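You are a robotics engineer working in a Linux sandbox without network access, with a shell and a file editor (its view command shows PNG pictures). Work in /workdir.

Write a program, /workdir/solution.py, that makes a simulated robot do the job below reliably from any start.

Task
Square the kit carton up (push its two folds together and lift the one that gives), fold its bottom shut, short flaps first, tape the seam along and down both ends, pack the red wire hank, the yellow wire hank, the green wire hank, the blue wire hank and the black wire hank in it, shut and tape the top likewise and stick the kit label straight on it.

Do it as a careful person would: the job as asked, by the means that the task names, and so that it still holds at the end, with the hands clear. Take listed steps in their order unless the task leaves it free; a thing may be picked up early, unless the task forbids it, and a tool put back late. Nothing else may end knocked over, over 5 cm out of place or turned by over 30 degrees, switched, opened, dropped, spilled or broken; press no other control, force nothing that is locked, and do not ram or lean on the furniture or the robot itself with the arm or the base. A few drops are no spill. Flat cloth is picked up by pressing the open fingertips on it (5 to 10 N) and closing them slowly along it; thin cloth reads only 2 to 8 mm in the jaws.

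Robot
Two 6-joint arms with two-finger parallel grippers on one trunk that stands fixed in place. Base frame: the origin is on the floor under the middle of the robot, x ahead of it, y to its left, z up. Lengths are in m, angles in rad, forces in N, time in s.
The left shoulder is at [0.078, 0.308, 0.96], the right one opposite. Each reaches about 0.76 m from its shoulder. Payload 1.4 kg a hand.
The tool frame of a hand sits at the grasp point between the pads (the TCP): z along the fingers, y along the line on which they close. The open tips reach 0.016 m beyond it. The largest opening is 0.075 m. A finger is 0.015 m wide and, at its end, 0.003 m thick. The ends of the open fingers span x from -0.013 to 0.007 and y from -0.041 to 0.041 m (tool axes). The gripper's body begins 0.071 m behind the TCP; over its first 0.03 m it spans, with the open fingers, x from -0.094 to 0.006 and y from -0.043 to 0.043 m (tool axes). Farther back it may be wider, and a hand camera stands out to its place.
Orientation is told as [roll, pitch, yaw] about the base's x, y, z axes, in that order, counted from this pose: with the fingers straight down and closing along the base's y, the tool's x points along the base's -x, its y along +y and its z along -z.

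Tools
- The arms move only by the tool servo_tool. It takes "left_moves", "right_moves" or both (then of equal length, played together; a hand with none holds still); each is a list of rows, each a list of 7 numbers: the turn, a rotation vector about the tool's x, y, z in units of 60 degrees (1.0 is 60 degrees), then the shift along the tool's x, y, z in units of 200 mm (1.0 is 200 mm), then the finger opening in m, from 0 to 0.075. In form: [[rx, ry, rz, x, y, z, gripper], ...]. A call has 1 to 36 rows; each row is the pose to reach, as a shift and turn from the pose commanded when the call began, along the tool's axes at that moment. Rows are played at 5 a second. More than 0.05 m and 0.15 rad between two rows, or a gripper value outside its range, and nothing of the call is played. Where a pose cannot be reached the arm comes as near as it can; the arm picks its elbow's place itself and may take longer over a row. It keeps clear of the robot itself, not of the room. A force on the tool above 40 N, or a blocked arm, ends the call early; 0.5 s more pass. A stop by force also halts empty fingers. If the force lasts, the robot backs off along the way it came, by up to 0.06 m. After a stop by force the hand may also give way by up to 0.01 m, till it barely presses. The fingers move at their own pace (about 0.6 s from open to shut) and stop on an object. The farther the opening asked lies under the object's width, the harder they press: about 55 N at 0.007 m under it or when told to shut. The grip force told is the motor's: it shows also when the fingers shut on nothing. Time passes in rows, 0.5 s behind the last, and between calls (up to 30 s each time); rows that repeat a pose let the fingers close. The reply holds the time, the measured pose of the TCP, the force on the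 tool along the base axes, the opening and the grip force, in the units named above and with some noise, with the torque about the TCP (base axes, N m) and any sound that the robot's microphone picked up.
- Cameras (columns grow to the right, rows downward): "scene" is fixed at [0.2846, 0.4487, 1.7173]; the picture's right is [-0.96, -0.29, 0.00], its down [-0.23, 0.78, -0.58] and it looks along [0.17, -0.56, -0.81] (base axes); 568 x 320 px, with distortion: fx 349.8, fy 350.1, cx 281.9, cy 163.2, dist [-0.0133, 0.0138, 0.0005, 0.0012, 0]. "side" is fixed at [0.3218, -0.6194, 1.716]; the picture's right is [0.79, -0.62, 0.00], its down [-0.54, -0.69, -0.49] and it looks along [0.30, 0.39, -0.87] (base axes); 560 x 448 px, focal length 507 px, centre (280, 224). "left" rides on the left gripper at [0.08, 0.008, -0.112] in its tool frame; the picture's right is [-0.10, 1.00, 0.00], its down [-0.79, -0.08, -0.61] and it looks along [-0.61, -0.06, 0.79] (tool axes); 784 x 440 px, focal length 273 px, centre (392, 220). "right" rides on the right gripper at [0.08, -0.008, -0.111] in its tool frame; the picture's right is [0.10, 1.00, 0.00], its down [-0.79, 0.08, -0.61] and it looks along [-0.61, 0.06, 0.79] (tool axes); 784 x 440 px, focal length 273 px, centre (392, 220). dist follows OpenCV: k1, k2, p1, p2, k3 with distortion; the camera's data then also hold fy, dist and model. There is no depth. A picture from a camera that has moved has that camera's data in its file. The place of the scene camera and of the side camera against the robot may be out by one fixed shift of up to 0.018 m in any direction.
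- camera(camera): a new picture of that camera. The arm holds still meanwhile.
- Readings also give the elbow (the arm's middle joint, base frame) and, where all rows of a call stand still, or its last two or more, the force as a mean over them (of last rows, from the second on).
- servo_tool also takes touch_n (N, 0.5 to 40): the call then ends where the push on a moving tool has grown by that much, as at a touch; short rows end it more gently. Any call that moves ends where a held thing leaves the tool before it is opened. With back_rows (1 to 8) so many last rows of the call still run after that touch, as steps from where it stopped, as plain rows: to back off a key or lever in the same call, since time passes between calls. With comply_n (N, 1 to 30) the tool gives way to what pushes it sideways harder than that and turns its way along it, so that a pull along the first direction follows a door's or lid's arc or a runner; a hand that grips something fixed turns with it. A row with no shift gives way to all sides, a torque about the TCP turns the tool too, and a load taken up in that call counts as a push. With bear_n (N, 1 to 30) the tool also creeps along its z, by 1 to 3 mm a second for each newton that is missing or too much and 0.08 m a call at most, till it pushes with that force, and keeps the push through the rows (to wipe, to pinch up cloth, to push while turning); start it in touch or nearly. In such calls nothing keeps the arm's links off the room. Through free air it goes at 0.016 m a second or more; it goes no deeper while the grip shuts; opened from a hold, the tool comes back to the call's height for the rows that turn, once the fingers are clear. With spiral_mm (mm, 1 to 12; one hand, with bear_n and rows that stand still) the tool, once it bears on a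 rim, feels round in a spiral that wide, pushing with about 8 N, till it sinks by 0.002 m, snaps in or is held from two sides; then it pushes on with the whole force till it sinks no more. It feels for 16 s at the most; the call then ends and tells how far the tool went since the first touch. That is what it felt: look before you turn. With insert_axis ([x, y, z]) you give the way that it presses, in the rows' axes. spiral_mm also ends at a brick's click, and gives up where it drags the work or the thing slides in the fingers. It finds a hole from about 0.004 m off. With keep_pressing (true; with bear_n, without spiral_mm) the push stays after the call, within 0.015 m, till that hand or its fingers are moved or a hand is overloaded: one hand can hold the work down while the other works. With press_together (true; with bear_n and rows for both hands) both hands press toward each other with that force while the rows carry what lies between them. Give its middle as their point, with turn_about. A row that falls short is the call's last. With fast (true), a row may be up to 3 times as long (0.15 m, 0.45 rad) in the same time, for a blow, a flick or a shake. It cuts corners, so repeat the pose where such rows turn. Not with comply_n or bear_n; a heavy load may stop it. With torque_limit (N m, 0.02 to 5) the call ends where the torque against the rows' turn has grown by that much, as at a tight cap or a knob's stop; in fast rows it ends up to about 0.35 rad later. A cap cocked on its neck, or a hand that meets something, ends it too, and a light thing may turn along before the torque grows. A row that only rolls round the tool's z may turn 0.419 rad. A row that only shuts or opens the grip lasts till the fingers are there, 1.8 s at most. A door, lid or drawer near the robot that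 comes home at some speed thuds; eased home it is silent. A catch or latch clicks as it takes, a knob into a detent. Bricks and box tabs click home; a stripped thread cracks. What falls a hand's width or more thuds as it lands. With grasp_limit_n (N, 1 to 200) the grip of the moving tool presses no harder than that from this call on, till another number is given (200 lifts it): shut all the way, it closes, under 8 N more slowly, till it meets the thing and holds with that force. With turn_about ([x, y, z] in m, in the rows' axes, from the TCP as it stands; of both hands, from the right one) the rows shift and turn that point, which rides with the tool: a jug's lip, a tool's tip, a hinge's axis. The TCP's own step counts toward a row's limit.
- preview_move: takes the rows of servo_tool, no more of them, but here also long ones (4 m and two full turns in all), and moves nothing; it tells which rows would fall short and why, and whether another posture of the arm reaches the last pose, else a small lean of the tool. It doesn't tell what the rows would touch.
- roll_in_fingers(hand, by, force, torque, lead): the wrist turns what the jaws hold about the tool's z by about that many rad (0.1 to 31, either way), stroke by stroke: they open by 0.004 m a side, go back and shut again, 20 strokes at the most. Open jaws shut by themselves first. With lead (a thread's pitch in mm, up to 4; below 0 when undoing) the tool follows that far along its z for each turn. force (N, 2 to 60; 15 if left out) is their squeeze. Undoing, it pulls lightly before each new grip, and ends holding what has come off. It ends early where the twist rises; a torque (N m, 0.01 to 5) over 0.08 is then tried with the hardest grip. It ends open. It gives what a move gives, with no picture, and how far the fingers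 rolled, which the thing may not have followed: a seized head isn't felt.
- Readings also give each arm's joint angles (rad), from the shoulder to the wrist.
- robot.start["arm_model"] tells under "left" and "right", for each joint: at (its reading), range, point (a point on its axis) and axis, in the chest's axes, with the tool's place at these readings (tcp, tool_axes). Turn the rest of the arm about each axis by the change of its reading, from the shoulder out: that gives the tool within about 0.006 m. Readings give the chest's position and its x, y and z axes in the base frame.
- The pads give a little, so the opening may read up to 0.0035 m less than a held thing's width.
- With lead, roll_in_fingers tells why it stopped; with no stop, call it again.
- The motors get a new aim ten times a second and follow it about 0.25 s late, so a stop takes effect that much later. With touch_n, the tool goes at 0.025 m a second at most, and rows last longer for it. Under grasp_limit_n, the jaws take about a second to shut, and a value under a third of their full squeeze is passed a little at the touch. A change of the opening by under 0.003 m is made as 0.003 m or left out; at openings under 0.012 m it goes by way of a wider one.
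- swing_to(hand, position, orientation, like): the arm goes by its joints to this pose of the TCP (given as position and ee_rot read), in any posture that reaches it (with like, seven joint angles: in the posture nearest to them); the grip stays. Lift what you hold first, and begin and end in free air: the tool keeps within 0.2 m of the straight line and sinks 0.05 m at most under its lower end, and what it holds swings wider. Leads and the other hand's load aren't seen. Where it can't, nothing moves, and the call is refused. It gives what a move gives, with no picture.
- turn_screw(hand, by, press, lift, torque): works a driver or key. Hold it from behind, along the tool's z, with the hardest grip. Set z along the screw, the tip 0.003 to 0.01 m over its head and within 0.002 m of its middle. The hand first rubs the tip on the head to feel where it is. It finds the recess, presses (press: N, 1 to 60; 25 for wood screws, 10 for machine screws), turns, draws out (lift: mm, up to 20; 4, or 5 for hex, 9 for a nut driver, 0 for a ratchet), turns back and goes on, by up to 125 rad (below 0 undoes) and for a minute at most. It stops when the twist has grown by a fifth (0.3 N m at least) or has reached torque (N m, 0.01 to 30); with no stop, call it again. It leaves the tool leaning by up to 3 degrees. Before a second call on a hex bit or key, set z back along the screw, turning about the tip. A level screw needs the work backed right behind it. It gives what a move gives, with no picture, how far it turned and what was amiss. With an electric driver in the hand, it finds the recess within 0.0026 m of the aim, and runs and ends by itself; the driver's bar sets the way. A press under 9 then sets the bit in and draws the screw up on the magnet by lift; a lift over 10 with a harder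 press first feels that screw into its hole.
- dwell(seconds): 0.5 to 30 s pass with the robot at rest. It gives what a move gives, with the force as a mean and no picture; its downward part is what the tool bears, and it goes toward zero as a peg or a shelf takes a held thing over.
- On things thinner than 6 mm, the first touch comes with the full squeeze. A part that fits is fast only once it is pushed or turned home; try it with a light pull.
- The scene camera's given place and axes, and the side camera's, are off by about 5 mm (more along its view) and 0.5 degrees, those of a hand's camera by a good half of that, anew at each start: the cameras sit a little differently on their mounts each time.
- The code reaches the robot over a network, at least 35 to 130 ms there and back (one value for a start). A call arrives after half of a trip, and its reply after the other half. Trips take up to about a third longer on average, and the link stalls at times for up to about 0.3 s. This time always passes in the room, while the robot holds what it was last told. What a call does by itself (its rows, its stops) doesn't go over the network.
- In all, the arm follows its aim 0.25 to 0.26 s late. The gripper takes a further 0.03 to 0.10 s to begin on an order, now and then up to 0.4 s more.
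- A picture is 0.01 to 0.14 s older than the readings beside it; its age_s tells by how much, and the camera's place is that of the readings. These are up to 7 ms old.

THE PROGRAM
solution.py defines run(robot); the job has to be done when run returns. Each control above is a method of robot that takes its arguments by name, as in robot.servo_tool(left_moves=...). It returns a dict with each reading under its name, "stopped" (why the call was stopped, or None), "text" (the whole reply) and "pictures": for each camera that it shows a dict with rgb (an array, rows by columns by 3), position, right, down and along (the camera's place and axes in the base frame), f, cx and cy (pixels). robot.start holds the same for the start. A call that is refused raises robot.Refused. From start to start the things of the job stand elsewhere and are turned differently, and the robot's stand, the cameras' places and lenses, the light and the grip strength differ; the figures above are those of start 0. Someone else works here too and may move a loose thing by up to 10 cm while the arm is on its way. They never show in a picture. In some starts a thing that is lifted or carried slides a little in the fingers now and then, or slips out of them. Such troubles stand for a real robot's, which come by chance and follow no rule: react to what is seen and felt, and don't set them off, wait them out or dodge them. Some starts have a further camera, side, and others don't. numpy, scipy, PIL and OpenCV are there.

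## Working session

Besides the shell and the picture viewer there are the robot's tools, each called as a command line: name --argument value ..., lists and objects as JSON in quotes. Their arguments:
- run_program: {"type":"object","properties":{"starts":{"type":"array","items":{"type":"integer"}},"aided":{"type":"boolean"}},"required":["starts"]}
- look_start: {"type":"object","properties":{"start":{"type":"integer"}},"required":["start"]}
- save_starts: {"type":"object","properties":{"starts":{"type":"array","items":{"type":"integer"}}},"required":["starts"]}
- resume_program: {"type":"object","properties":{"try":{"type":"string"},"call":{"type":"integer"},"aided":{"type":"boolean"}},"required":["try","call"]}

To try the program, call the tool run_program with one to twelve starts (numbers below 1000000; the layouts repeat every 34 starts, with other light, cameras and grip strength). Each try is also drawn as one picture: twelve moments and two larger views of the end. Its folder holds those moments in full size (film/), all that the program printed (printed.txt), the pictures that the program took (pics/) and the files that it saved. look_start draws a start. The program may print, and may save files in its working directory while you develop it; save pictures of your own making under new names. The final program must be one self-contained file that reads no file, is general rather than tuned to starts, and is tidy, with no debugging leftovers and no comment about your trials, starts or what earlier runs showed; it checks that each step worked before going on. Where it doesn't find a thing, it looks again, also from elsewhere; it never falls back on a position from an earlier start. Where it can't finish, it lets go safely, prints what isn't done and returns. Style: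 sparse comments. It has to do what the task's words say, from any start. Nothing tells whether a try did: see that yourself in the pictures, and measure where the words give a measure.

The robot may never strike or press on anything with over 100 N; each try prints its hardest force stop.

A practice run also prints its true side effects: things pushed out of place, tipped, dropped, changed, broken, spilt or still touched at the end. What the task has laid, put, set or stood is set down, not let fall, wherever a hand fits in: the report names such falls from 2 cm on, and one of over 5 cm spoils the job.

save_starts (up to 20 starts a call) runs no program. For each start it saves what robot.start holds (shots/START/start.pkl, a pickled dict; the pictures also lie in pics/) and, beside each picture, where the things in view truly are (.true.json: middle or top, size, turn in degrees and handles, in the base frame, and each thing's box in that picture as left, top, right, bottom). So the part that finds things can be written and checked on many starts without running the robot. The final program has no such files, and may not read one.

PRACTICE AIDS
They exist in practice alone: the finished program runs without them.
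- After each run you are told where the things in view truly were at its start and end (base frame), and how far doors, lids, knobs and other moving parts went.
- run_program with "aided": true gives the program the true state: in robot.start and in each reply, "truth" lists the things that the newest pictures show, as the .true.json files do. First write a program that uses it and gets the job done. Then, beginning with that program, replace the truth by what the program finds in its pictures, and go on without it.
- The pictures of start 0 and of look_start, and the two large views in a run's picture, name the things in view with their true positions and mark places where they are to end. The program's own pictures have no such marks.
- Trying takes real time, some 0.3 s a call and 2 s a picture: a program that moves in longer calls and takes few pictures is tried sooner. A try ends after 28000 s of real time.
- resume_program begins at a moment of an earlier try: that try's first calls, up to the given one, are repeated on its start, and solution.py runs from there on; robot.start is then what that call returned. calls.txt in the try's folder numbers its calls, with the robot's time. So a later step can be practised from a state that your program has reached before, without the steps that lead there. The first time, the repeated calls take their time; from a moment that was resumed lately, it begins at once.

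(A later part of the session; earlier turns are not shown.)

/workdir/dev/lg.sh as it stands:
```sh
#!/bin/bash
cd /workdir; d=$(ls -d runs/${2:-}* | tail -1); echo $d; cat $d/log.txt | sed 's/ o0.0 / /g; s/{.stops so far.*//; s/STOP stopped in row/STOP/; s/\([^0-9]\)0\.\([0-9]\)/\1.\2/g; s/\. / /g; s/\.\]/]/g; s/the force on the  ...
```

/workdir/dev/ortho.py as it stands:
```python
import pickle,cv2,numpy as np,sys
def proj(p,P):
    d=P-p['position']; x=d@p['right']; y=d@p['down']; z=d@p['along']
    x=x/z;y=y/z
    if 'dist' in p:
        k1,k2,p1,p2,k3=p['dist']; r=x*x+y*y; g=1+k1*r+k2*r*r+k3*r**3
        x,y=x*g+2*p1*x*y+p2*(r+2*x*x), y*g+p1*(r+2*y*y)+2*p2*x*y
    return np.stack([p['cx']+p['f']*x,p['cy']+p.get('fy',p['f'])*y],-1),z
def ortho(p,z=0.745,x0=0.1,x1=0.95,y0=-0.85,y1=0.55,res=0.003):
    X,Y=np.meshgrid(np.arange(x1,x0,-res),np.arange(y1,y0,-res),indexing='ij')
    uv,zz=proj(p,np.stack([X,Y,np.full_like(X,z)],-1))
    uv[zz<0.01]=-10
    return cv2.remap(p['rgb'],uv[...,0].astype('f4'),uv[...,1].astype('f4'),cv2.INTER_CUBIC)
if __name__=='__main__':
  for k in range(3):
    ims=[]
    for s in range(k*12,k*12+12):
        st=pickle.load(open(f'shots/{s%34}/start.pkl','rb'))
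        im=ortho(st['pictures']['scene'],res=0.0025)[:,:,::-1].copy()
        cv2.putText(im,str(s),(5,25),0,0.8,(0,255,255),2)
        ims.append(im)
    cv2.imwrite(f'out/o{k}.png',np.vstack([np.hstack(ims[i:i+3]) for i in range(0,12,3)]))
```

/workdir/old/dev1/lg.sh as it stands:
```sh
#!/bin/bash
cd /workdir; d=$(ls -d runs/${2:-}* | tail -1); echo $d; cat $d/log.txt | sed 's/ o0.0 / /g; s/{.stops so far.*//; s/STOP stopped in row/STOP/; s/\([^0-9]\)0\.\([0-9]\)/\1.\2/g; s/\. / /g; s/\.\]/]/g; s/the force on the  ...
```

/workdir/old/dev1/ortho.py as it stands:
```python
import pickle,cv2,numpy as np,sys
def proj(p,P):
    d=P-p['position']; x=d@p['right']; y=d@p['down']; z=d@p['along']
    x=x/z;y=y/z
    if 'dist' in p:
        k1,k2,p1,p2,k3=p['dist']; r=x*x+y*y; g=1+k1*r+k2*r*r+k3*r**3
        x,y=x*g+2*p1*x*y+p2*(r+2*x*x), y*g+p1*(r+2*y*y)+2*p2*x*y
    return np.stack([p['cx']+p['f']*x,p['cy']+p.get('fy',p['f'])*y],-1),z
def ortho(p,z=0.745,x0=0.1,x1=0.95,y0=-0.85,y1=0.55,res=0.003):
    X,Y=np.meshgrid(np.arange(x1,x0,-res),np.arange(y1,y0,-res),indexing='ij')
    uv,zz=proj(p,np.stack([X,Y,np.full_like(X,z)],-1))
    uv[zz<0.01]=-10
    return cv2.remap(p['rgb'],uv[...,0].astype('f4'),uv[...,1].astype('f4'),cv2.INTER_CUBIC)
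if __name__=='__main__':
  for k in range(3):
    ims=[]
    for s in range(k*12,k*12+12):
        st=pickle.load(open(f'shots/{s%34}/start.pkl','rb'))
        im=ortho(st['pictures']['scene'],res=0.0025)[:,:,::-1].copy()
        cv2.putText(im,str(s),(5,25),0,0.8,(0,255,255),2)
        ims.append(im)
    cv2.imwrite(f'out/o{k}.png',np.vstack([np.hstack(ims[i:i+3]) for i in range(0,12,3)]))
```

```bash
cd /workdir && cat src/see.py
```

```text
from motion import *

LONG, WIDE, HIGH, FLAP, BOARD = 0.2, 0.14, 0.091, 0.071, 0.0036
HANK_Z, LABEL_Z = TABLE + 0.011, TABLE + 0.075
COLOURS = 'red', 'yellow', 'green', 'blue', 'black'
BACKLASH = 0.002
HAND_SPREAD = np.r_[[0.0025] * 3, [0.005] * 3, rad([0.45, 0.5, 0.5, 3, 3, 3]), [0.003] * 3]
FIXED_SPREAD = np.repeat([0.009, 0.008], 3)
CELL = 0.005
GRID = np.stack(np.meshgrid(np.arange(0.1, 0.9, CELL), np.arange(-0.8, 0.45, CELL), [0], indexing='ij'), -1)[:, :, 0]
CORNERS = np.array([(a, b, c) for a in (-1, 1) for b in (-1, 1) for c in (-1, 1)])


def disc(r):
    return cv2.getStructuringElement(cv2.MORPH_ELLIPSE, (2 * r + 1, 2 * r + 1))


def morph(mask, how, r):
    return cv2.morphologyEx(mask.astype('u1'), how, disc(r)) > 0


def blur(a, sigma):
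    return cv2.GaussianBlur(a.astype('f4'), (0, 0), sigma)


def fit(misses, x, scale, rounds=2):
    """Least squares that gives little weight to misses over scale; x counts in spreads from the guess."""
    for _ in range(rounds):
        r, step = misses(x), 0 * x
        J = np.column_stack([misses(x + 0.001 * e) - r for e in np.eye(len(x))]) * 1000
        for _ in range(6):
            weighed = J.T / (1 + ((r + J @ step) / scale) ** 2)
            step = -np.linalg.solve(weighed @ J + np.eye(len(x)), weighed @ r + x)
        x = x + step
    return x, np.abs(misses(x))


def mount(side):
    """Place and axes of a hand's camera in its tool frame."""
    s = SIDES[side]
    return vec(0.0803, 0.0078 * s, -0.1113), tool_axes(vec(-0.6093, -0.0597 * s, 0.7906), x=vec(-0.0995 * s, 0.995, 0))


class View:
    """One picture: where its camera stood, and its pixels sorted by colour against the bare table's."""

    def __init__(self, name, picture, tint=None, lag=0):
        self.name = name
        self.told = vec(*picture['position']), np.array([picture[k] for k in ('right', 'down', 'along')], float).T
        self.at, self.axes = self.told
        if name in SIDES:
            place, axes = mount(name)
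            R = self.axes @ axes.T
            self.q = Arm(name).ik(self.at - R @ place, R)[0] - lag
        self.f = vec(picture['f'], picture.get('fy', picture['f']))
        self.centre = vec(picture['cx'], picture['cy']) - 0.5
        self.dist = vec(*picture.get('dist', np.zeros(5)))
        self.size = vec(*picture['rgb'].shape[1::-1])
        rgb = blur(picture['rgb'], 0.8)
        logs = np.log(rgb + 4)
        pixels = np.dstack([logs[..., 0] - logs[..., 1], logs[..., 2] - logs[..., 1], rgb[..., 1]])
        self.tint = self.table_tint(pixels) if tint is None else tint
        r, b, v = pixels[..., 0] - self.tint[0], pixels[..., 1] - self.tint[1], pixels[..., 2] / self.tint[2]
        self.bright = v
        self.close = self.at[2] < TABLE + 0.25
        self.masks = m = {
            'red': (r > 0.45) & (b > -0.75 * r), 'yellow': (b < -0.55) & (r < -0.36 * b),
            'green': (r < -0.35) & (b < 0.1), 'blue': (b > 0.35) & (r < -0.15),
            'black': (v < (0.15 if self.close else 0.36)) & (np.hypot(r, b - 0.1) < 0.3),
            'tape': (b < -0.6) & (r > -0.3 * b) & (r < -b),
            'bare': (np.hypot(r, b) < 0.09) & (v > 0.4),
            'white': (np.hypot(r, b - 0.14) < 0.08) & (v > 0.7),
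            'slate': (np.hypot(r + 0.14, b - 0.3) < 0.12) & (v > 0.2) & (v < 0.7)}
        m['card'] = (r > 0.1) & (r < 0.42) & (b < -0.1) & (b > -0.65) & (v > 0.1) | m['tape']

    def table_tint(self, pixels):
        uv = self.project(GRID[48:112, 60:230].reshape(-1, 3) + TABLE * Z)
        found = self.sample(pixels, uv[self.inside(uv)])
        found = found[found[:, 2] > 0.7 * np.percentile(found[:, 2], 90)]
        tint = found[np.argmax([(np.abs(found - c)[:, :2].max(1) < 0.03).sum() for c in found[::40]]) * 40]
        for _ in range(3):
            tint = np.median(found[np.abs(found - tint)[:, :2].max(1) < 0.06], 0)
        return tint

    def place(self, fix):
        """fix: the camera's shift and turn on its mount, then its arm's errors."""
        if self.name in SIDES:
            p, R = Arm(self.name, fix[6:]).tcp(self.q)
            place, axes = mount(self.name)
            self.at, self.axes = p + R @ (place + fix[:3]), R @ exp_rot(fix[3:6]) @ axes
        else:
            self.at, self.axes = self.told[0] + fix[:3], exp_rot(fix[3:6]) @ self.told[1]
        return self

    def depth(self, points):
        return (points - self.at) @ self.axes[:, 2]

    def project(self, points):
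        d = (points - self.at) @ self.axes
        xy = d[..., :2] / np.maximum(d[..., 2:], 0.005)
        if self.dist.any():
            k1, k2, p1, p2, k3 = self.dist
            x, y = xy[..., :1], xy[..., 1:]
            r = np.minimum(x * x + y * y, 2)
            xy = xy * (1 + k1 * r + k2 * r * r + k3 * r ** 3 + 2 * p1 * y + 2 * p2 * x) + r * (p2, p1)
        return xy * self.f + self.centre

    def on_level(self, uv, z):
        xy = (uv - self.centre) / self.f
        if self.dist.any():
            xy = cv2.undistortPoints(xy.reshape(1, 1, 2), np.eye(3), self.dist).ravel()
        ray = self.axes @ np.r_[xy, 1]
        return self.at + ray * (z - self.at[2]) / min(ray[2], -1e-3)

    def inside(self, uv, margin=1):
        return ((uv >= margin) & (uv <= self.size - 1 - margin)).all(-1)

    def sample(self, image, uv):
        i = np.clip(np.round(uv), 0, self.size - 1).astype(int)
        return image[i[..., 1], i[..., 0]]

    def shows(self, mask, points):
        uv = self.project(points)
        return self.sample(self.masks[mask], uv) & self.inside(uv)

    def plain(self):
        """The cells of the table that look bare and even."""
        cells = GRID + TABLE * Z
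        shade = self.sample(self.bright, self.project(cells))
        return morph(self.shows('bare', cells), cv2.MORPH_ERODE, 3) & (cv2.erode(shade, disc(3)) > 0.86 * cv2.dilate(shade, disc(3)))

    def hanks(self, colour, z=HANK_Z):
        """Pixel and place of each coil of that colour that lies free and in full view."""
        labels, stats, middles = cv2.connectedComponentsWithStats(morph(self.masks[colour], cv2.MORPH_CLOSE, 1).astype('u1'))[1:]
        patch = np.stack(np.meshgrid(*[np.linspace(-0.05, 0.05, 101)] * 2, [0]), -1)[:, :, 0]
        found = []
        for i in np.flatnonzero(stats[1:, 4] > 30) + 1:
            p = self.on_level(middles[i], z)
            ray = p - self.at
            if not (0.1 < p[0] < 0.9 and -0.8 < p[1] < 0.6 and -ray[2] > 0.4 * norm(ray)
                    and 0.025 < stats[i, 2:4].max() * self.depth(p) / self.f[0] < 0.16):
                continue
            uv = self.project(p + patch)
            body = morph(self.sample(labels, uv) == i, cv2.MORPH_OPEN, 1)
            body = morph(morph(body, cv2.MORPH_CLOSE, 4), cv2.MORPH_OPEN, 3).astype('u1')
            if body.sum() < 400:
                continue
            body = cv2.fillConvexPoly(body, cv2.convexHull(cv2.findNonZero(body)), 1) > 0
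            ring = uv[morph(body, cv2.MORPH_DILATE, 9) & ~morph(body, cv2.MORPH_DILATE, 4)]
            lit = (self.sample(self.bright, ring) > (0.12 if self.close else 0.28)) & self.inside(ring)
            free = lit.mean() > 0.8 if self.close else lit.mean() > 0.93 and self.sample(self.masks['bare'], ring).mean() > 0.5
            if 1100 < body.sum() < 5000 and free:
                p = p + patch[body].mean(0)
                found.append((self.project(p), p))
        return found


def brick(middle, half, axes=np.eye(3)):
    return middle + (CORNERS * half) @ axes


def block(centre, top, along=X, half=(0, 0), radius=0.0):
    """What stands on the table, roughly: a box with rounded corners."""
    return vec(*centre[:2]), top, along[:2], vec(*half), radius


def clearance(points, blocks):
    """Each point's distance from the nearest block (below 0: within)."""
    def distance(d):
        return np.linalg.norm(np.maximum(d, 0), axis=-1) + np.minimum(d.max(-1), 0)
    least = np.ones(points.shape[:-1])
    for centre, top, along, half, radius in blocks:
        side = distance(np.abs((points[..., :2] - centre) @ np.array([along, (-along[1], along[0])]).T) - half) - radius
        least = np.minimum(least, distance(np.stack([side, points[..., 2] - top], -1)))
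    return least


class Model:
    """Convex parts of one colour. state: x, y, heading, then what else of its shape is fitted."""
    colour, behind, spread = 'card', None, ()

    def __init__(self, *state):
        self.state = vec(*state)

    def parts(self, state):
        return [part @ turn(Z, -state[2]) + at_height(state, TABLE) for part in self.shape(state[3:])]

    @property
    def origin(self):
        return at_height(self.state, TABLE)

    @property
    def axes(self):
        return turn(Z, self.state[2])

    def along(self, toward=X):
        """Its long axis, the way round that points toward that direction."""
        return self.axes[:, 0] * (1 if self.axes[:, 0] @ toward >= 0 else -1)

    def masks(self, view):
        own = view.masks[self.colour]
        return own, ~own & (view.bright > 0.3)

    def outline(self, view, reach):
        """Points on the outline (as pairs of corners and a share), their normals, and that edge in the picture."""
        parts = self.parts(self.state)
        corners = np.vstack(parts)
        uv, first, hulls, marks = view.project(corners), 0, [], []
        for part in parts:
            a = first + cv2.convexHull(uv[first:first + len(part)].astype('f4'), returnPoints=False).ravel()
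            b = np.roll(a, -1)
            first += len(part)
            if view.depth(part).min() > 0.02:
                length = np.hypot(*(uv[b] - uv[a]).T) + 1e-9
                normals = (uv[b] - uv[a])[:, ::-1] * (1, -1) / length[:, None]
                hulls.append((normals, (normals * uv[a]).sum(1)))
                for i, j, n, count in zip(a, b, normals, np.minimum(np.round(length / 7), 14).astype(int)):
                    marks += [(i, j, (k + 0.5) / count, *n) for k in range(count)]
        marks = np.array(marks).reshape(-1, 5)
        uv, normals = view.project(between(corners, marks)), marks[:, 3:]
        seen = view.inside(uv, 3)
        for sides, offsets in hulls:
            seen &= ((uv + 0.3 * normals) @ sides.T > offsets).any(1)
        marks, uv = marks[seen], uv[seen]
        steps = np.arange(-reach - 2, reach + 3.6, 0.5)
        line = uv[:, None] + steps[:, None] * marks[:, None, 3:]
        own, behind = (view.sample(mask, line) & view.inside(line) for mask in self.masks(view))
        edge = own[:, :-11] & own[:, 2:-9] & own[:, 4:-7] & ~own[:, 5:-6] & behind[:, 9:-2] & behind[:, 11:]
        nearest = np.where(edge, np.abs(steps[4:-7]), 1e3).argmin(1)
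        found = line[np.arange(len(line)), nearest + 4] + 0.25 * marks[:, 3:]
        return marks[edge.any(1)], found[edge.any(1)]

    def cover(self, views):
        """A function of the state: its own colour less the background within the outline, in shares of all seen."""
        maps = []
        for view in views:
            own, behind = self.masks(view)
            maps.append(cv2.resize(own.astype('f4') - behind, None, fx=0.5, fy=0.5, interpolation=cv2.INTER_AREA))
        sizes = None

        def score(state):
            nonlocal sizes
            parts, sums = self.parts(state), []
            for view, values in zip(views, maps):
                canvas = np.zeros(values.shape, 'u1')
                for part in parts:
                    uv = np.clip(view.project(part) * 4 - 2, -3e4, 3e4).astype('i4')
                    cv2.fillConvexPoly(canvas, cv2.convexHull(uv), 1, cv2.LINE_8, 3)
                sums.append(cv2.mean(values, canvas)[0] * cv2.countNonZero(canvas))
            if sizes is None:
                sizes = vec(*[(v.f[0] / max(norm(self.origin - v.at), 0.3)) ** 2 / 4 for v in views])
            return float((sums / sizes).mean())
        return score

    def search(self, views, turns=(0,), step=0.03):
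        """Slide and turn the model till it covers most of its colour."""
        score, results = self.cover(views), []
        moves = np.eye(3, len(self.state)) * vec(1, 1, 9)[:, None]

        def climb(state, sizes):
            best = score(state)
            for size in sizes:
                for _ in range(6):
                    value, k = max((score(state + size * m), k) for k, m in enumerate([*moves, *-moves]))
                    if value <= best:
                        break
                    best, state = value, state + size * [*moves, *-moves][k]
            return best, state
        for angle in turns:
            results.append(climb(self.state + angle * moves[2] / 9, (step, step / 2)))
        self.score, self.state = climb(max(results, key=lambda r: r[0])[1], (step / 4, step / 8))
        return self

    def refine(self, views, reaches=(8, 4, 2)):
        """Fit the outline to the pictures' edges."""
        guess, spread = self.state, np.r_[0.03, 0.03, 0.2, self.spread]
        for reach in reaches:
            edges = [(view, *self.outline(view, reach)) for view in views]

            def misses(x):
                corners = np.vstack(self.parts(guess + x * spread))
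                return np.concatenate([edge_misses(corners, *e) for e in edges]) / 2
            x, errors = fit(misses, (self.state - guess) / spread, 0.15 * reach + 0.2)
            self.state = guess + x * spread
        self.support = int((errors < 0.75).sum())
        return self

    def misfit(self, views):
        """The shares of background within the outline and of its own colour just outside."""
        within, around = np.ones(2), np.ones(2)
        for view in views:
            canvas = np.zeros(view.bright.shape, 'u1')
            for part in self.parts(self.state):
                cv2.fillConvexPoly(canvas, cv2.convexHull(np.clip(view.project(part).round(), -3e4, 3e4).astype('i4')), 1)
            own, behind = self.masks(view)
            inner = morph(canvas, cv2.MORPH_ERODE, 2)
            ring = morph(canvas, cv2.MORPH_DILATE, 6) & ~morph(canvas, cv2.MORPH_DILATE, 2)
            within += behind[inner].sum(), own[inner].sum()
            around += own[ring].sum(), behind[ring].sum()
        return within[0] / within.sum(), around[0] / around.sum()


def between(corners, marks):
    a, b = corners[marks[:, 0].astype(int)], corners[marks[:, 1].astype(int)]
    return a + (b - a) * marks[:, 2:3]


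def edge_misses(corners, view, marks, found):
    return ((view.project(between(corners, marks)) - found) * marks[:, 3:]).sum(1)


class Carton(Model):
    """Beyond its pose, the state holds the angle at the folds and those of the short and long flaps that point up."""
    RESTS = {'lying': np.eye(3), 'inverted': turn(X, -np.pi / 2), 'upright': turn(X, np.pi / 2), 'on end': turn(Y, np.pi / 2)}

    def __init__(self, rest, middle, angle, walls=90, short=0, long=0, sealed=False, give=(8, 8, 8)):
        super().__init__(*middle[:2], angle, *rad([walls, short, long, short, long]))
        self.rest, self.sealed, self.spread = rest, sealed, rad([*give, *give[1:]])

    def shape(self, angles):
        walls = X * np.cos(angles[0]) + Z * np.sin(angles[0])
        inward = cross(Y, walls)
        lift = BOARD / 2 * np.cos(angles[0]) ** 2 * Z
        panels = [(-WIDE / 2 * walls - lift, X, Z), (-LONG / 2 * X + lift, walls, inward),
                  (WIDE / 2 * walls + lift, X, -Z), (LONG / 2 * X - lift, walls, -inward)]
        parts = []
        for k, (middle, along, inward) in enumerate(panels):
            width, hinge = (WIDE, HIGH / 2 - BOARD) if k % 2 else (LONG, HIGH / 2)
            parts.append(brick(middle, (width / 2, hinge, BOARD / 2), np.array([along, Y, inward])))
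            for end in (-1, 1):
                angle = angles[(2, 1, 4, 3)[k]] if (end < 0) == (self.rest == 'inverted') else np.pi / 2 * self.sealed
                out = end * Y * np.cos(angle) + inward * np.sin(angle)
                parts.append(brick(middle + end * hinge * Y + FLAP / 2 * out, (width / 2 - 0.002, FLAP / 2, BOARD / 2),
                                   np.array([along, out, cross(along, out)])))
        parts = np.array(parts) @ self.RESTS[self.rest].T
        return parts - parts[..., 2].min() * Z

    def blocks(self):
        corners = self.shape(self.state[3:]).reshape(-1, 3)
        return [block(self.origin, TABLE + corners[:, 2].max(), self.along(), np.abs(corners[:, :2]).max(0))]


class Gun(Model):
    """The tape gun on its side: the red core of its roll, at the origin, and its red handle."""
    colour = 'red'

    def shape(self, _):
        core = np.array([0.037 * az(a) + 0.054 * Z for a in np.arange(20) * np.pi / 10])
        return core, brick(vec(-0.125, -0.025, 0.03), (0.063, 0.01, 0.015))

    def blocks(self):
        return [block(self.origin + self.axes @ middle, TABLE + 0.058, self.along(), half, radius) for middle, half, radius in
                ((0 * X, (0, 0), 0.056), (vec(-0.035, -0.025, 0), (0.155, 0.012), 0), (vec(0.09, -0.045, 0), (0.02, 0.02), 0.012))]


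class Label(Model):
    colour, height = 'white', LABEL_Z

    def shape(self, _):
        return [brick((self.height - TABLE) * Z, (0.045, 0.028, 0.0002))]

    def masks(self, view):
        own = morph(view.masks['white'], cv2.MORPH_CLOSE, 2)
        return own, ~own & (view.bright > 0.15)

    def blocks(self):
        return [block(self.origin + 0.038 * self.axes[:, 0], LABEL_Z, self.along(), (0.06, 0.06)),
                block(self.origin, LABEL_Z, self.along(), (0.045, 0.028))]


def votes(views, mask, z):
    """For each cell of the level z: how many views show that colour there."""
    return sum(view.shows(mask, GRID + z * Z).astype('f4') for view in views)


def peak(values):
    return GRID[np.unravel_index(np.argmax(values), values.shape)]


def near(p, radius):
    return np.linalg.norm((GRID - p)[..., :2], axis=-1) < radius


def agreed(points, radius):
    """Indices of the largest group of points that lie together."""
    gaps = np.array([[norm(a - b) for a in points] for b in points])
    return np.flatnonzero(gaps[np.argmax(np.exp(-(gaps / radius) ** 2).sum(1))] < 1.5 * radius)


class Eyes:
    def __init__(self, rig):
        self.rig = rig
        self.fixed = [name for name in rig.robot.start['pictures'] if name not in SIDES]
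        self.fix = {name: np.zeros(15 if name in SIDES else 6) for name in [*SIDES, *self.fixed]}
        self.tint, self.hanks = {}, {}
        self.carton = self.gun = self.label = None
        self.front, self.side, self.back = 0, 1, 1

    def shoot(self, name):
        lag = BACKLASH * np.sign(getattr(self.rig, name).slack) if name in SIDES else 0
        return name, self.rig.call('camera', camera=name)['pictures'][name], lag

    def view(self, name, picture, lag):
        return View(name, picture, self.tint.get(name), lag).place(self.fix[name])

    def look(self, *names):
        return [self.view(*self.shoot(name)) for name in names]

    def sight_hanks(self, views, radius):
        sightings = []
        for colour in COLOURS:
            found = [(view, colour, uv, p) for view in views for uv, p in view.hanks(colour)]
            if found:
                found = [found[i] for i in agreed([f[3] for f in found], radius)]
                weights = [(view.f[0] / norm(p - view.at)) ** 2 for view, _, _, p in found]
                self.hanks[colour] = np.average([f[3] for f in found], 0, weights)
                sightings += [f[:3] for f in found]
        return sightings

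    def adjust(self, views, sightings, models, reach):
        """Fit the cameras' mounts, the joints' offsets and the things' places to all views at once."""
        blocks = [(HAND_SPREAD if name in SIDES else FIXED_SPREAD, 0 * fix, fix) for name, fix in self.fix.items()]
        blocks += [(vec(0.1, 0.1, 0.002), at_height(p, HANK_Z), p) for p in self.hanks.values()]
        blocks += [(np.r_[0.1, 0.1, 1, m.spread], m.state.copy(), m.state) for m in models]
        fringe = np.full(len(self.fix), 0.5)
        blocks += [(0 * fringe + 0.4, fringe.copy(), fringe)]
        spread, prior, now = (np.concatenate(column) for column in zip(*blocks))
        edges = [[(view, *m.outline(view, reach)) for view in views] for m in models]
        placed = {}

        def misses(x):
            for (_, _, values), new in zip(blocks, np.split(prior + x * spread, np.cumsum([len(b[0]) for b in blocks]))):
                values[:] = new
            for view in views:
                if not np.array_equal(placed.get(view), self.fix[view.name]):
                    placed[view] = self.fix[view.name].copy()
                    view.place(placed[view])
            pixels = [view.project(self.hanks[colour]) - uv for view, colour, uv in sightings]
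            for m, seen in zip(models, edges):
                corners, inset = np.vstack(m.parts(m.state)), dict(zip(self.fix, fringe))
                pixels += [0.4 * (edge_misses(corners, *e) - inset[e[0].name]) for e in seen]
            return np.concatenate(pixels) / 0.6
        return float(np.percentile(fit(misses, (now - prior) / spread, 0.5 * reach + 0.5)[1], 85))

    def find_flat(self, views):
        start = peak(blur(votes(views, 'card', TABLE + 0.008) - votes(views, 'tape', TABLE + 0.008), 14))
        return Carton('lying', start, 0, walls=2, give=(0.5, 0.1, 0.1)).search(views, rad([0, 45, 90, 135]))

    def face_flat(self, views, flat):
        """Of the upper layer's two panels the short one lies at the low fold; a slot parts their flaps."""
        def slot(offset):
            spots = np.array([[(offset + a, side * b, 0.009) for side in (-1, 1) for b in np.linspace(0.052, 0.104, 9)]
                              for a in np.linspace(-0.012, 0.012, 25)]) @ flat.axes.T + flat.origin
            depths = []
            for view in views:
                uv = view.project(spots)
                values = view.sample(view.bright, uv)
                clear = view.sample(view.masks['card'], uv)[[0, -1]].all(0) & view.inside(uv).all(0)
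                if clear.sum() > 4:
                    profile = values[:, clear].mean(1)
                    depths.append(1 - profile.min() / np.median(profile))
            return np.mean(depths) if depths else 0
        if slot(0.03) > slot(-0.03):
            flat.state[2] += np.pi
        flat.state[2] = wrap(flat.state[2])

    def find_gun(self, views):
        start = peak(blur(votes(views, 'tape', TABLE + 0.045), 9))
        return Gun(*start[:2], 0).search(views, rad(np.arange(0, 360, 45)), 0.02).refine(views)

    def find_label(self, views):
        slate, white = votes(views, 'slate', LABEL_Z), votes(views, 'white', LABEL_Z)
        feeder = peak(blur(slate, 8))
        start = peak((blur(white, 4) - blur(white, 12)) * near(feeder, 0.11))
        label = Label(*start[:2], heading(feeder - start)).search(views, rad([0, -40, 40]), 0.012).refine(views)
        if label.axes[:, 0] @ (feeder - label.origin) < 0:
            label.state[2] += np.pi
        return label

    def fixtures(self):
        return self.gun.blocks() + self.label.blocks() + [block(vec(self.back + 0.1, -0.25), TABLE + 0.1, X, (0.1, 0.3))]

    def blocks(self, but=None):
        hanks = [block(p, TABLE + 0.026, radius=0.026) for colour, p in self.hanks.items() if colour != but]
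        return hanks + self.carton.blocks() + self.fixtures()

    def map_table(self, views):
        """Its front and left edges, and how far it is free behind the carton."""
        free = sum(view.plain().astype(int) for view in views) >= 4
        xs, ys = GRID[:, 0, 0], GRID[0, :, 1]
        self.front = np.percentile(xs[free[:, (ys > -0.4) & (ys < 0.2)].argmax(0)], 25) - 0.018
        self.side = np.percentile(ys[::-1][free[(xs > self.front + 0.03) & (xs < 0.6), ::-1].argmax(1)], 75) + 0.018
        room = clearance(GRID + TABLE * Z, self.blocks())
        taken = morph(~free & (room > 0.05), cv2.MORPH_OPEN, 2) & (GRID[..., 0] > self.front + 0.25)
        taken[-1] = True
        self.back = np.percentile(xs[taken[:, (ys > -0.3) & (ys < -0.05)].argmax(0)], 10) + 0.015

    def see_carton(self, guess, cameras, turns=(0,)):
        """Fit the carton as it is expected; True if the pictures bear that out."""
        views = self.look(*cameras)
        self.carton = guess.search(views, turns).refine(views)
        self.misfit = guess.misfit(views)
        print('carton', guess.rest, guess.state[:2].round(3), np.degrees(guess.state[2:]).round(), guess.support, np.round(self.misfit, 2))
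        return guess.support > 25 and max(self.misfit) < 0.2

    def see_hank(self, colour, cameras):
        for name in cameras:
            found = [p for uv, p in self.look(name)[0].hanks(colour) if p[0] > self.front and p[1] < self.side]
            if found:
                self.hanks[colour] = min(found, key=lambda p: norm(p - self.hanks.get(colour, p)))
                return True
        return False

    def survey(self, shots):
        """Calibrate cameras and arms on the things that lie about, and map the table."""
        self.tint = {}
        tints = [(shot[0], self.view(*shot).tint) for shot in shots]
        self.tint = {name: np.median([t for n, t in tints if n == name], 0) for name in self.fix}
        views = [self.view(*shot) for shot in shots]
        self.adjust(views, self.sight_hanks(views, 0.05), [], 16)
        sightings = self.sight_hanks(views, 0.02)
        self.carton = self.find_flat(views)
        self.adjust(views, sightings, [self.carton], 12)
        self.face_flat(views, self.carton)
        self.adjust(views, sightings, [self.carton], 5)
        self.gun, self.label = self.find_gun(views), self.find_label(views)
        error = self.adjust(views, sightings, [self.carton, self.gun, self.label], 3)
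        for hand in self.rig.hands:
            hand.calibrate(self.fix[hand.side][6:].copy())
        self.map_table(views)
        return error
```

```bash
cd /workdir && cat dev/harness.py dev/geo.py dev/dry.py; sed -n 1,200p dev/crop.py; ls runs | tail -5; ls runs/072_start3 runs/072_start3/film
```

```text
"""Development only: logging, checkpoints."""
import sys; sys.path[:0]=['/workdir/src','/workdir/dev']
import pickle,time,os,glob,json,re,traceback
from job import *
import see,motion,job as jobmod
np.set_printoptions(precision=3,suppress=True,linewidth=200)
STD={'stopped','text','time_s','chest position','chest axes','truth','pictures','taken'}
def short(n): return ''.join(w[0] for w in n.replace('kit carton ','').replace('back','Kack').split()).upper()
def truth_line(tr):
    out=[];ang=[]
    for t in tr or []:
        if t['name']=='kit carton': out.append(f"C{t['centre']} yaw{t.get('yaw')} tilt{t.get('tilt')}")
        elif 'now' in t: ang.append(f"{short(t['name'])}={t['now']:.0f}") if abs(t['now'])>=0.5 and short(t['name']) not in('KW',) else 0
    return ' '.join(out+sorted(ang))
def tidy(o): return re.sub(r'(?<=\S) +(?=[\d\]-])',' ',o).replace('[ ','[')
def where():
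    fs=[f for f in traceback.extract_stack() if f.filename.endswith(('job.py','solution.py'))]
    return f'{fs[-1].name}:{fs[-1].lineno}' if fs else ''
class LogRig(Rig):
    def __init__(s,robot):
        super().__init__(robot); s.n=0; s.was={}; s.truth=robot.start.get('truth'); s.f=open('replies.pkl','wb'); s.seen=list(s.truth or [])
    def call(s,name,**k):
        s.n+=1
        try: r=super().call(name,**k)
        except s.robot.Refused as e:
            print(f'#{s.n} {name} REFUSED',e); raise
        pickle.dump((s.n,name,k,{a:b for a,b in r.items() if a!='pictures'},{h.side:dict(vars(h)) for h in s.hands}),s.f); s.f.flush()
        if r.get('truth'):
            s.truth=r['truth']; s.seen=[t for t in s.seen if t['name'] not in [u['name'] for u in s.truth]]+s.truth
        if name=='camera':
            p=r['pictures'][k['camera']]
            cv2.imwrite(f"c{s.n:03d}_{k['camera']}.jpg",p['rgb'][:,:,::-1],[1,97])
            pickle.dump({a:b for a,b in p.items() if a!='rgb'},open(f"c{s.n:03d}_{k['camera']}.pkl",'wb'))
            o=f"#{s.n} cam {k['camera']}"
        else: o=f"#{s.n} t{r.get('time_s')} {where()} "+('' if name=='servo_tool' else name)
        for H in s.hands:
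            h=H.side
            if (h+'_moves' in k or k.get('hand')==h or name=='dwell') and h+'_position' in r:
                o+=f" {h[0].upper()}{H.pos} F{H.force.round()} o{H.opening} e{((H.pos-H.p)*1000).round().astype(int)}{np.degrees(log_rot(H.rot@H.R.T)).round().astype(int)}"
        ex={a:b for a,b in r.items() if a not in STD and not a.startswith(('left_','right_')) and 'joints allow' not in a and a!='stops so far'}
        if r.get('stopped'): o+=f" STOP {r['stopped']}"
        if ex: o+=f" {ex}"
        tl=truth_line(r.get('truth'))
        cur=dict(re.findall(r'([A-Z]+)=(-?\d+)',tl)); head=re.match(r'C\[.*?tilt\S+',tl); cur['C']=head[0] if head else s.was.get('C','')
        num=lambda t:vec(*map(float,re.findall(r'-?\d+\.?\d*',t)))
        new={k:v for k,v in cur.items() if v and (k not in s.was or np.abs((num(v)-num(s.was[k]))*((1e3,1e3,1e3,1,1) if k=='C' else 1)).max()>1.5)}
        if new: o+='  | '+' '.join(v if k=='C' else f'{k}={v}' for k,v in new.items()); s.was.update(new)
        print(tidy(o),flush=True); return r
def T(rig,name): return [t for t in rig.truth or [] if name in t['name']]
class Keep(pickle.Pickler):
    def persistent_id(s,o): return 'rig' if isinstance(o,Rig) else 'eyes' if isinstance(o,Eyes) else o.side if isinstance(o,Hand) else None
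def save(job):
    rig=job.rig
    Keep(open(f'ck{rig.n}.pkl','wb')).dump((rig.n,rig.heard,[vars(h) for h in rig.hands],{k:v for k,v in vars(job.eyes).items() if k!='views'},vars(job))); print('CHECKPOINT',rig.n)
def restore(job,ck):
    rig=job.rig
    class Take(pickle.Unpickler):
        def persistent_load(s,k): return {'rig':rig,'eyes':job.eyes,'left':rig.left,'right':rig.right}[k]
    rig.n,rig.heard,hands,eyes,own=Take(open(sorted(glob.glob(f'/workdir/runs/{ck[0]}*/ck{ck[1]}.pkl'))[0],'rb')).load()
    for h,d in zip(rig.hands,hands): vars(h).update(d)
    vars(job.eyes).update(eyes); vars(job).update(own)
def _print(*a,**k): builtins.print(*[round(float(x),3) if isinstance(x,float) else x for x in a],**k)
import builtins; see.print=jobmod.print=_print
def play(robot,steps,ck=None,make=LogRig):
    if make is LogRig: sys.stdout=open('log.txt','w',buffering=1)
    job=Job(make(robot))
    if ck: restore(job,ck)
    for st in steps:
        name,*args=st if isinstance(st,tuple) else (st,); print('==',getattr(name,'__name__',name),*args)
        try: (name(job,*args) if callable(name) else getattr(job,name)(*args))
        except Exception as e:
            print(traceback.format_exc()[-900:]); print('FAILED',repr(e),file=sys.__stdout__); break
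        save(job)
    return job
def report(job):
    E=job.eyes; th=job.rig.seen; o=''
    HK=[vec(*t['centre']) for t in th if 'hank' in t['name']]
    if HK: o+='hk '+' '.join(f"{c[:3]}{min(((p-h)[:2]*1000 for h in HK),key=norm).round().astype(int)}" for c,p in E.hanks.items())
    for t in th:
        a=rad(t.get('yaw',0)); u=az(a)
        if t['name']=='kit carton' and E.carton.rest=='lying': m,p=E.carton,vec(*t['centre'])+.0715*u
        elif 'gun' in t['name']: m,p=E.gun,vec(*t['centre'])+.0345*u+.008*cross(Z,u)
        elif t['name']=='kit label': m,p,a=E.label,vec(*t['centre']),a+np.pi/2
        else: continue
        o+=f" {type(m).__name__}{(((m.state[:3]-p)@turn(Z,a))[:2]*1000).round().astype(int)}{np.degrees(wrap(m.state[2]-a)):.1f}"
    print(tidy(o))
def snap(job,*cams):
    for c in cams or ('left','right','scene'): job.rig.call('camera',camera=c)
def watch(job,where_,*cams):
    """take pictures after every move made in the named functions"""
    rig=job.rig; old=rig.play
    def play_(plans,**k):
        ok=old(plans,**k)
        if where().split(':')[0] in where_: snap(job,*cams)
        return ok
    rig.play=play_
"""Development only: rough shapes for clearance checks and drawings."""
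from harness import *
from scipy.spatial import cKDTree
import cv2
def boxpts(lo,hi,d=0.008):
    g=[np.linspace(a,b,max(2,int((b-a)/d)+2)) for a,b in zip(lo,hi)]
    P=np.stack(np.meshgrid(*g,indexing='ij'),-1).reshape(-1,3)
    return P[((np.abs(P-lo)<1e-9)|(np.abs(P-hi)<1e-9)).any(1)]
def cyl(a,b,r,d=0.01):
    a,b=np.array(a,float),np.array(b,float); R=tool_axes(b-a,y=vec(.3,.5,.81))
    ang=np.linspace(0,6.283,max(6,int(6.283*r/d)),endpoint=False)
    ring=(R[:,:2]@np.array([np.cos(ang),np.sin(ang)])).T
    return np.vstack([a+(b-a)*t+r*ring for t in np.linspace(0,1,int(norm(b-a)/d)+2)]+[e+r*k*ring for e in(a,b) for k in(.1,.55)])
def fingers(g):
    out=[]
    for z in np.linspace(0.016,-0.071,12):
        k=(0.016-z)/0.087; th=min(0.031,0.003+0.033*k); xl=-0.011-0.07*k
        for s in(-1,1):
            for x in np.linspace(xl,0.006,int((0.006-xl)/0.008)+2):
                out+=[(x,s*g/2,z),(x,s*(g/2+th),z)]
    return np.array(out)
BODY=np.vstack([boxpts(vec(-.094,-.045,-.10),vec(.006,.045,-.071)),cyl((-.044,0,-.1),(-.044,0,-.195),.031),
   boxpts(vec(-.022,-.024,-.026),vec(.022,.024,0))@turn(Y,-0.658).T+vec(.08,0,-.112),cyl((-.02,0,-.125),(.07,0,-.123),.009)])
def hand_pts(side,p,R,g=0,arm=True,finger=True):
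    P=[p+BODY@R.T]+([p+fingers(g or 0)@R.T] if finger else [])
    if arm:
        q,m=Arm(side).ik(p,R); pts,_=Arm(side).chain(q); ax=(R@turn(Z,-q[5]))[:,0]
        P+=[cyl(pts[3]-0.035*ax,pts[3]+0.05*ax,.031,.015),cyl(pts[3],pts[2],.032,.015),cyl(pts[2],pts[1],.032,.02),cyl(pts[1],pts[0],.035,.02)]
    return np.vstack(P)
def gap(A,B): return float(cKDTree(A).query(B)[0].min())
def quad(a,u,v,d=0.008):
    return np.array([a+u*i+v*j for i in np.linspace(0,1,int(norm(u)/d)+2) for j in np.linspace(0,1,int(norm(v)/d)+2)])
def carton_pts(c,s,short=(0,0),long=(0,0),depth=0.16,up=Z,walls=True):
    w=np.cross(up,s); P=[]
    for e,a,b in zip((-1,1),short,long):
        if walls: P+=[quad(c+e*.1*s-.07*w,.14*w,-depth*up),quad(c+e*.07*w-.1*s,.2*s,-depth*up)]
        if a is not None: P.append(quad(c+e*.1*s-.068*w,.136*w,.07*(up*np.cos(rad(a))-e*s*np.sin(rad(a)))))
        if b is not None: P.append(quad(c+e*.07*w-.098*s,.196*s,.07*(up*np.cos(rad(b))-e*w*np.sin(rad(b)))))
    return np.vstack(P)
def draw(rows,c,s=X,size=380,span=0.62,name='/workdir/out/g.png'):
    """rows: list of lists of point sets; three views each"""
    w=np.cross(Z,s); cols=[(60,120,190),(220,80,0),(0,0,220),(0,150,0),(120,120,120),(200,0,200)]; out=[]
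    for sets in rows:
        ims=[]
        for a,b in((-Y,X),(s,Z),(-w,Z)):
            im=np.full((size,size,3),255,'u1')
            for P,col in zip(sets,cols):
                uv=np.c_[(P-c)@a,-(P-c)@b]/span*size+size/2
                for x,y in uv.astype(int): cv2.circle(im,(x,y),1,col,-1)
            if b is Z: yy=int((c[2]-TABLE)/span*size+size/2); cv2.line(im,(0,yy),(size,yy),(0,0,0))
            cv2.rectangle(im,(0,0),(size-1,size-1),(0,0,0)); ims.append(im)
        out.append(np.vstack(ims))
    cv2.imwrite(name,np.hstack(out))
"""Ideal robot and eyes: reach and clearance of the steps."""
from geo import *
import types,io,contextlib
ST=pickle.load(open('/workdir/shots/20/start.pkl','rb'))
class DryRig(Rig):
    def __init__(s):
        super().__init__(types.SimpleNamespace(start=ST)); s.poses=[]; s.limit=None
        for h in s.hands: h.p=h.pos=vec(.3,.3*h.sign,1.02); h.R=h.rot=DOWN
    def call(s,*a,**k): return {}
    def settle(s,*a,**k): pass
    def travel(s,paths,**k): return s.move(paths,joint=True)
    def move(s,paths,joint=False,**k):
        w=where()
        for i in range(max(map(len,paths.values()))):
            cur={h:(h.p,h.R,h.g,0) for h in s.hands}
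            nxt={h:(*(o if n is None else n for o,n in zip(cur[h],paths[h][i][:3])),0) if h in paths and i<len(paths[h]) else cur[h] for h in cur}
            far=max(steps_between(cur[h],nxt[h],.08,.5) for h in cur)>1
            for t in((.5,1) if far and not joint else (1,)):
                b={h:blend(cur[h],nxt[h],t)[:3] for h in cur}; b={h:(p,h.arm.eased(p,R),g) if h in paths else (p,R,g) for h,(p,R,g) in b.items()}
                s.poses.append((w,{h.side:b[h] for h in b},{h.side:(h.arm.ik(*b[h][:2])[1],np.degrees(norm(log_rot(b[h][1].T@blend(cur[h],nxt[h],t)[1])))) for h in paths}))
            for h in paths:
                h.p,h.R=b[h][:2]; h.g=h.opening=nxt[h][2]; h.pos,h.rot=h.p,h.R
                if s.limit and h.side=='left' and 'squeeze' in w:
                    c,u=s.limit; h.pos=h.pos-u*max(0,(tip_of(h)-c)@u+.172)
        return True
def dry(carton,spot,steps):
    job=Job(DryRig()); job.spot=at_height(spot,TABLE); job.eyes.carton=carton; job.eyes.see_carton=lambda g,*a,**k:setattr(job.eyes,'carton',g) or True
    job.eyes.gun=Gun(.5,-.52,.1); job.rig.limit=carton.origin,carton.axes[:,0]
    with contextlib.redirect_stdout(io.StringIO()):
        for st in steps:
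            name,*args=st if isinstance(st,tuple) else (st,); getattr(job,name)(*args)
    return job
def worst(job,side=None):
    m=[(v[0],v[1],w,h) for w,b,ms in job.rig.poses for h,v in ms.items() if side in(None,h)]
    return min(m)[0],max(x[1] for x in m),min(m)[2:],max(m,key=lambda x:x[1])[2:]
def chart(title,make,xs=np.arange(.33,.52,.03),ys=np.arange(-.08,-.33,-.04)):
    print(title,' y:',ys.round(2)); why={}
    for x in xs[::-1]:
        o=f'{x:.2f} '
        for y in ys:
            m,e,w,w2=worst(make(vec(x,y,TABLE))); o+=f' {m*100:4.0f}/{e:<3.0f}'
            if m<0: why[w]=why.get(w,0)+1
        print(o)
    print(why)
def detail(job,below=.03):
    for w,b,ms in job.rig.poses:
        for h,(m,e) in ms.items():
            if m<below or e>8: print('  ',w,h,b[h][0],Arm(h).ik(*b[h][:2])[0].round(2),round(m,2),round(e))
import sys,cv2,numpy as np,glob,os,pickle
from ortho import proj
# crop.py run x y z half_m cols [numbers|cams] : pictures cut round a point
run=sorted(glob.glob(f'/workdir/runs/{sys.argv[1]}*'))[-1]; P=np.array(sys.argv[2:5],float); half=float(sys.argv[5]); cols=int(sys.argv[6]); sel=sys.argv[7:]
fs=sorted(glob.glob(run+'/c*.jpg'),key=lambda f:int(os.path.basename(f)[1:].split('_')[0])); ims=[]; S=min(500,1560//cols)
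cams=[s for s in sel if s.isalpha()]; nums=[s.split('-') for s in sel if not s.isalpha()]
for f in fs:
    b=os.path.basename(f); n=int(b[1:].split('_')[0])
    if cams and not any(c in b for c in cams) or nums and not any(int(a[0])<=n<=int(a[-1]) for a in nums): continue
    p=pickle.load(open(f[:-3]+'pkl','rb')); im=cv2.imread(f); al=P-p['position']; d=np.linalg.norm(al); al/=d
    r=np.cross(al,[0,0,1.]); r/=np.linalg.norm(r); dn=np.cross(al,r); g=np.linspace(-half,half,S)
    uv,z=proj(p,P+g[None,:,None]*r+g[:,None,None]*dn); uv[z<0.01]=-9
    o=cv2.remap(im,uv[...,0].astype('f4'),uv[...,1].astype('f4'),cv2.INTER_CUBIC); o=(np.clip(o/max(np.percentile(o,97),60),0,1.1)**0.8*225).astype('u1')
    cv2.putText(o,b[1:-4],(4,16),0,0.55,(0,255,255),1); ims.append(o)
while len(ims)%cols: ims.append(ims[0]*0)
cv2.imwrite('/workdir/out/a.png',np.vstack([np.hstack(ims[i:i+cols]) for i in range(0,len(ims),cols)]))
068_start5
069_start3
070_start3
071_start3
072_start3
runs/072_start3:
c164_left.jpg
c164_left.pkl
c165_right.jpg
c165_right.pkl
c166_scene.jpg
c166_scene.pkl
c171_left.jpg
c171_left.pkl
c172_right.jpg
c172_right.pkl
c173_scene.jpg
c173_scene.pkl
c198_left.jpg
c198_left.pkl
c199_right.jpg
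c199_right.pkl
c200_scene.jpg
c200_scene.pkl
c210_left.jpg
c210_left.pkl
c211_right.jpg
c211_right.pkl
c212_scene.jpg
c212_scene.pkl
c219_left.jpg
c219_left.pkl
c220_right.jpg
c220_right.pkl
c221_scene.jpg
c221_scene.pkl
c231_left.jpg
c231_left.pkl
c232_right.jpg
c232_right.pkl
c233_scene.jpg
c233_scene.pkl
calls.txt
ck173.pkl
ck180.pkl
ck197.pkl
ck200.pkl
ck208.pkl
ck218.pkl
ck230.pkl
ck233.pkl
film
film.png
log.txt
pics
printed.txt
replies.pkl
solution.py

runs/072_start3/film:
00_269s.png
01_273s.png
02_284s.png
03_303s.png
04_321s.png
05_339s.png
06_363s.png
07_363s.png
08_379s.png
09_400s.png
10_400s.png
11_400s.png
```

```bash
cd /workdir && H=200 dev/lg.sh 200 072 | tail -22; cat runs/072_start3/printed.txt | tail -5; ls shots | head -50; python dev/crop.py 072 0.453 -0.13 0.82 0.2 3 231-233
```

```text
#208 t359.0 put_gun_back:399  R[.567 -.647 .886] F[-9 6 1] o.0598 e[3 -1 0][0 0 0]
== tip_over
#209 t362.9 through:459  L[.385 .004 .963] F[1 -0 5] e[1 0 -1][0 0 0] R[.373 -.282 .964] F[6 -5 1] e[0 1 0][0 0 0]
carton inverted [ .45  -.139] [ 2 90 90 88 90 87] 103 [0   .11]
#213 t365.3 through:459  L[.377 -.037 .848] F[2 -0 3] e[-2 1 -4][0 1 0] R[.383 -.245 .849] F[1 -2 4] e[-3 0 -3][0 1 0]
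#214 t366.3 tip_over:467  L[.38 -.037 .85 ] F[8 -4 -4] e[1 1 -2][0 0 0] R[.385 -.246 .85 ] F[0 -2 -6] e[-1 -1 -2][0 0 0]
#215 t368.5 through:459  L[.379 -.057 .851] F[-8 16 2] e[0 1 -1][0 0 0] R[.384 -.226 .85 ] F[6 -11 -1] e[-2 -1 -3][0 1 0]  | C[.444, -.066, .856] yaw-177.0 tilt90
#216 t373.0 through:459  L[.442 -.055 .952] F[-13 13 -5] e[-8 1 -16][2 2 -1] R[.459 -.223 .969] F[-9 -6 -1] e[2 0 1][0 0 0]  | C[.449, -.073, .868] yaw28.0 tilt85
#217 t375.6 through:459  L[.448 -.054 .919] F[12 5 2] e[12 2 11][-1 -2 1] R[.441 -.224 .91 ] F[9 -10 1] e[-1 0 2][-1 0 0]  | C[.468, -.07, .844] yaw85.0 tilt88
#218 t378.5 through:459  L[.433 .004 .998] F[-1 -1 -6] e[-1 0 0][0 0 0] R[.445 -.284 .999] F[-9 5 -4] e[1 -1 0][0 0 0]
== set_upright
carton on end [ .464 -.144] [86 91 -2  1  0  1] 88 [0   .13]
#222 t384.0 set_upright:487  L[.3 .3 .998] F[8 -2 4] e[0 0 -2][0 0 0] R[.317 -.21 1.006] F[4 2 5] o.0499 e[0 1 1][0 0 0]
#223 t385.4 set_upright:488  R[.321 -.152 .963] F[-0 -1 4] o.0499 e[-1 -1 -3][-1 1 0]
#224 t386.4 set_upright:489  R[.323 -.152 .967] F[-2 -7 -1] o.0499 e[1 -1 2][0 0 -1]
#225 t387.7 set_upright:490  R[.368 -.147 .944] F[-6 -3 1] o.0499 e[1 -1 -1][0 0 0]
#226 t389.5 set_upright:491  R[.38 -.139 .97 ] F[-2 -1 4] o.0026 e[13 7 25][2 -5 0]  | RTF=-15 C[.474, -.065, .849] yaw5.0 tilt89
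#227 t393.9 set_upright:495  R[.519 -.213 .964] F[-14 -3 -6] o.0026 e[1 -2 -3][0 0 0]  | RTF=-8 C[.515, -.089, .848] yaw-46.0 tilt88
#228 t396.4 set_upright:496  R[.515 -.212 .886] F[13 2 5] o.0026 e[-4 -1 -1][0 1 0]  | RTF=1 C[.506, -.081, .787] yaw-46.0 tilt88
#229 t398.4 set_upright:497  R[.515 -.211 .886] F[0 0 0] o.0396 e[-4 -1 -1][0 1 0]  | RTF=-3 C[.505, -.08, .788] yaw-46.0 tilt90
#230 t399.6 set_upright:498  R[.52 -.211 .945] F[-16 -5 -6] o.0396 e[1 -1 -2][0 0 0]
== snap
0
1
10
11
12
13
14
15
16
17
18
19
2
20
21
22
23
24
25
26
27
28
29
3
30
31
32
33
4
5
6
7
8
9
```

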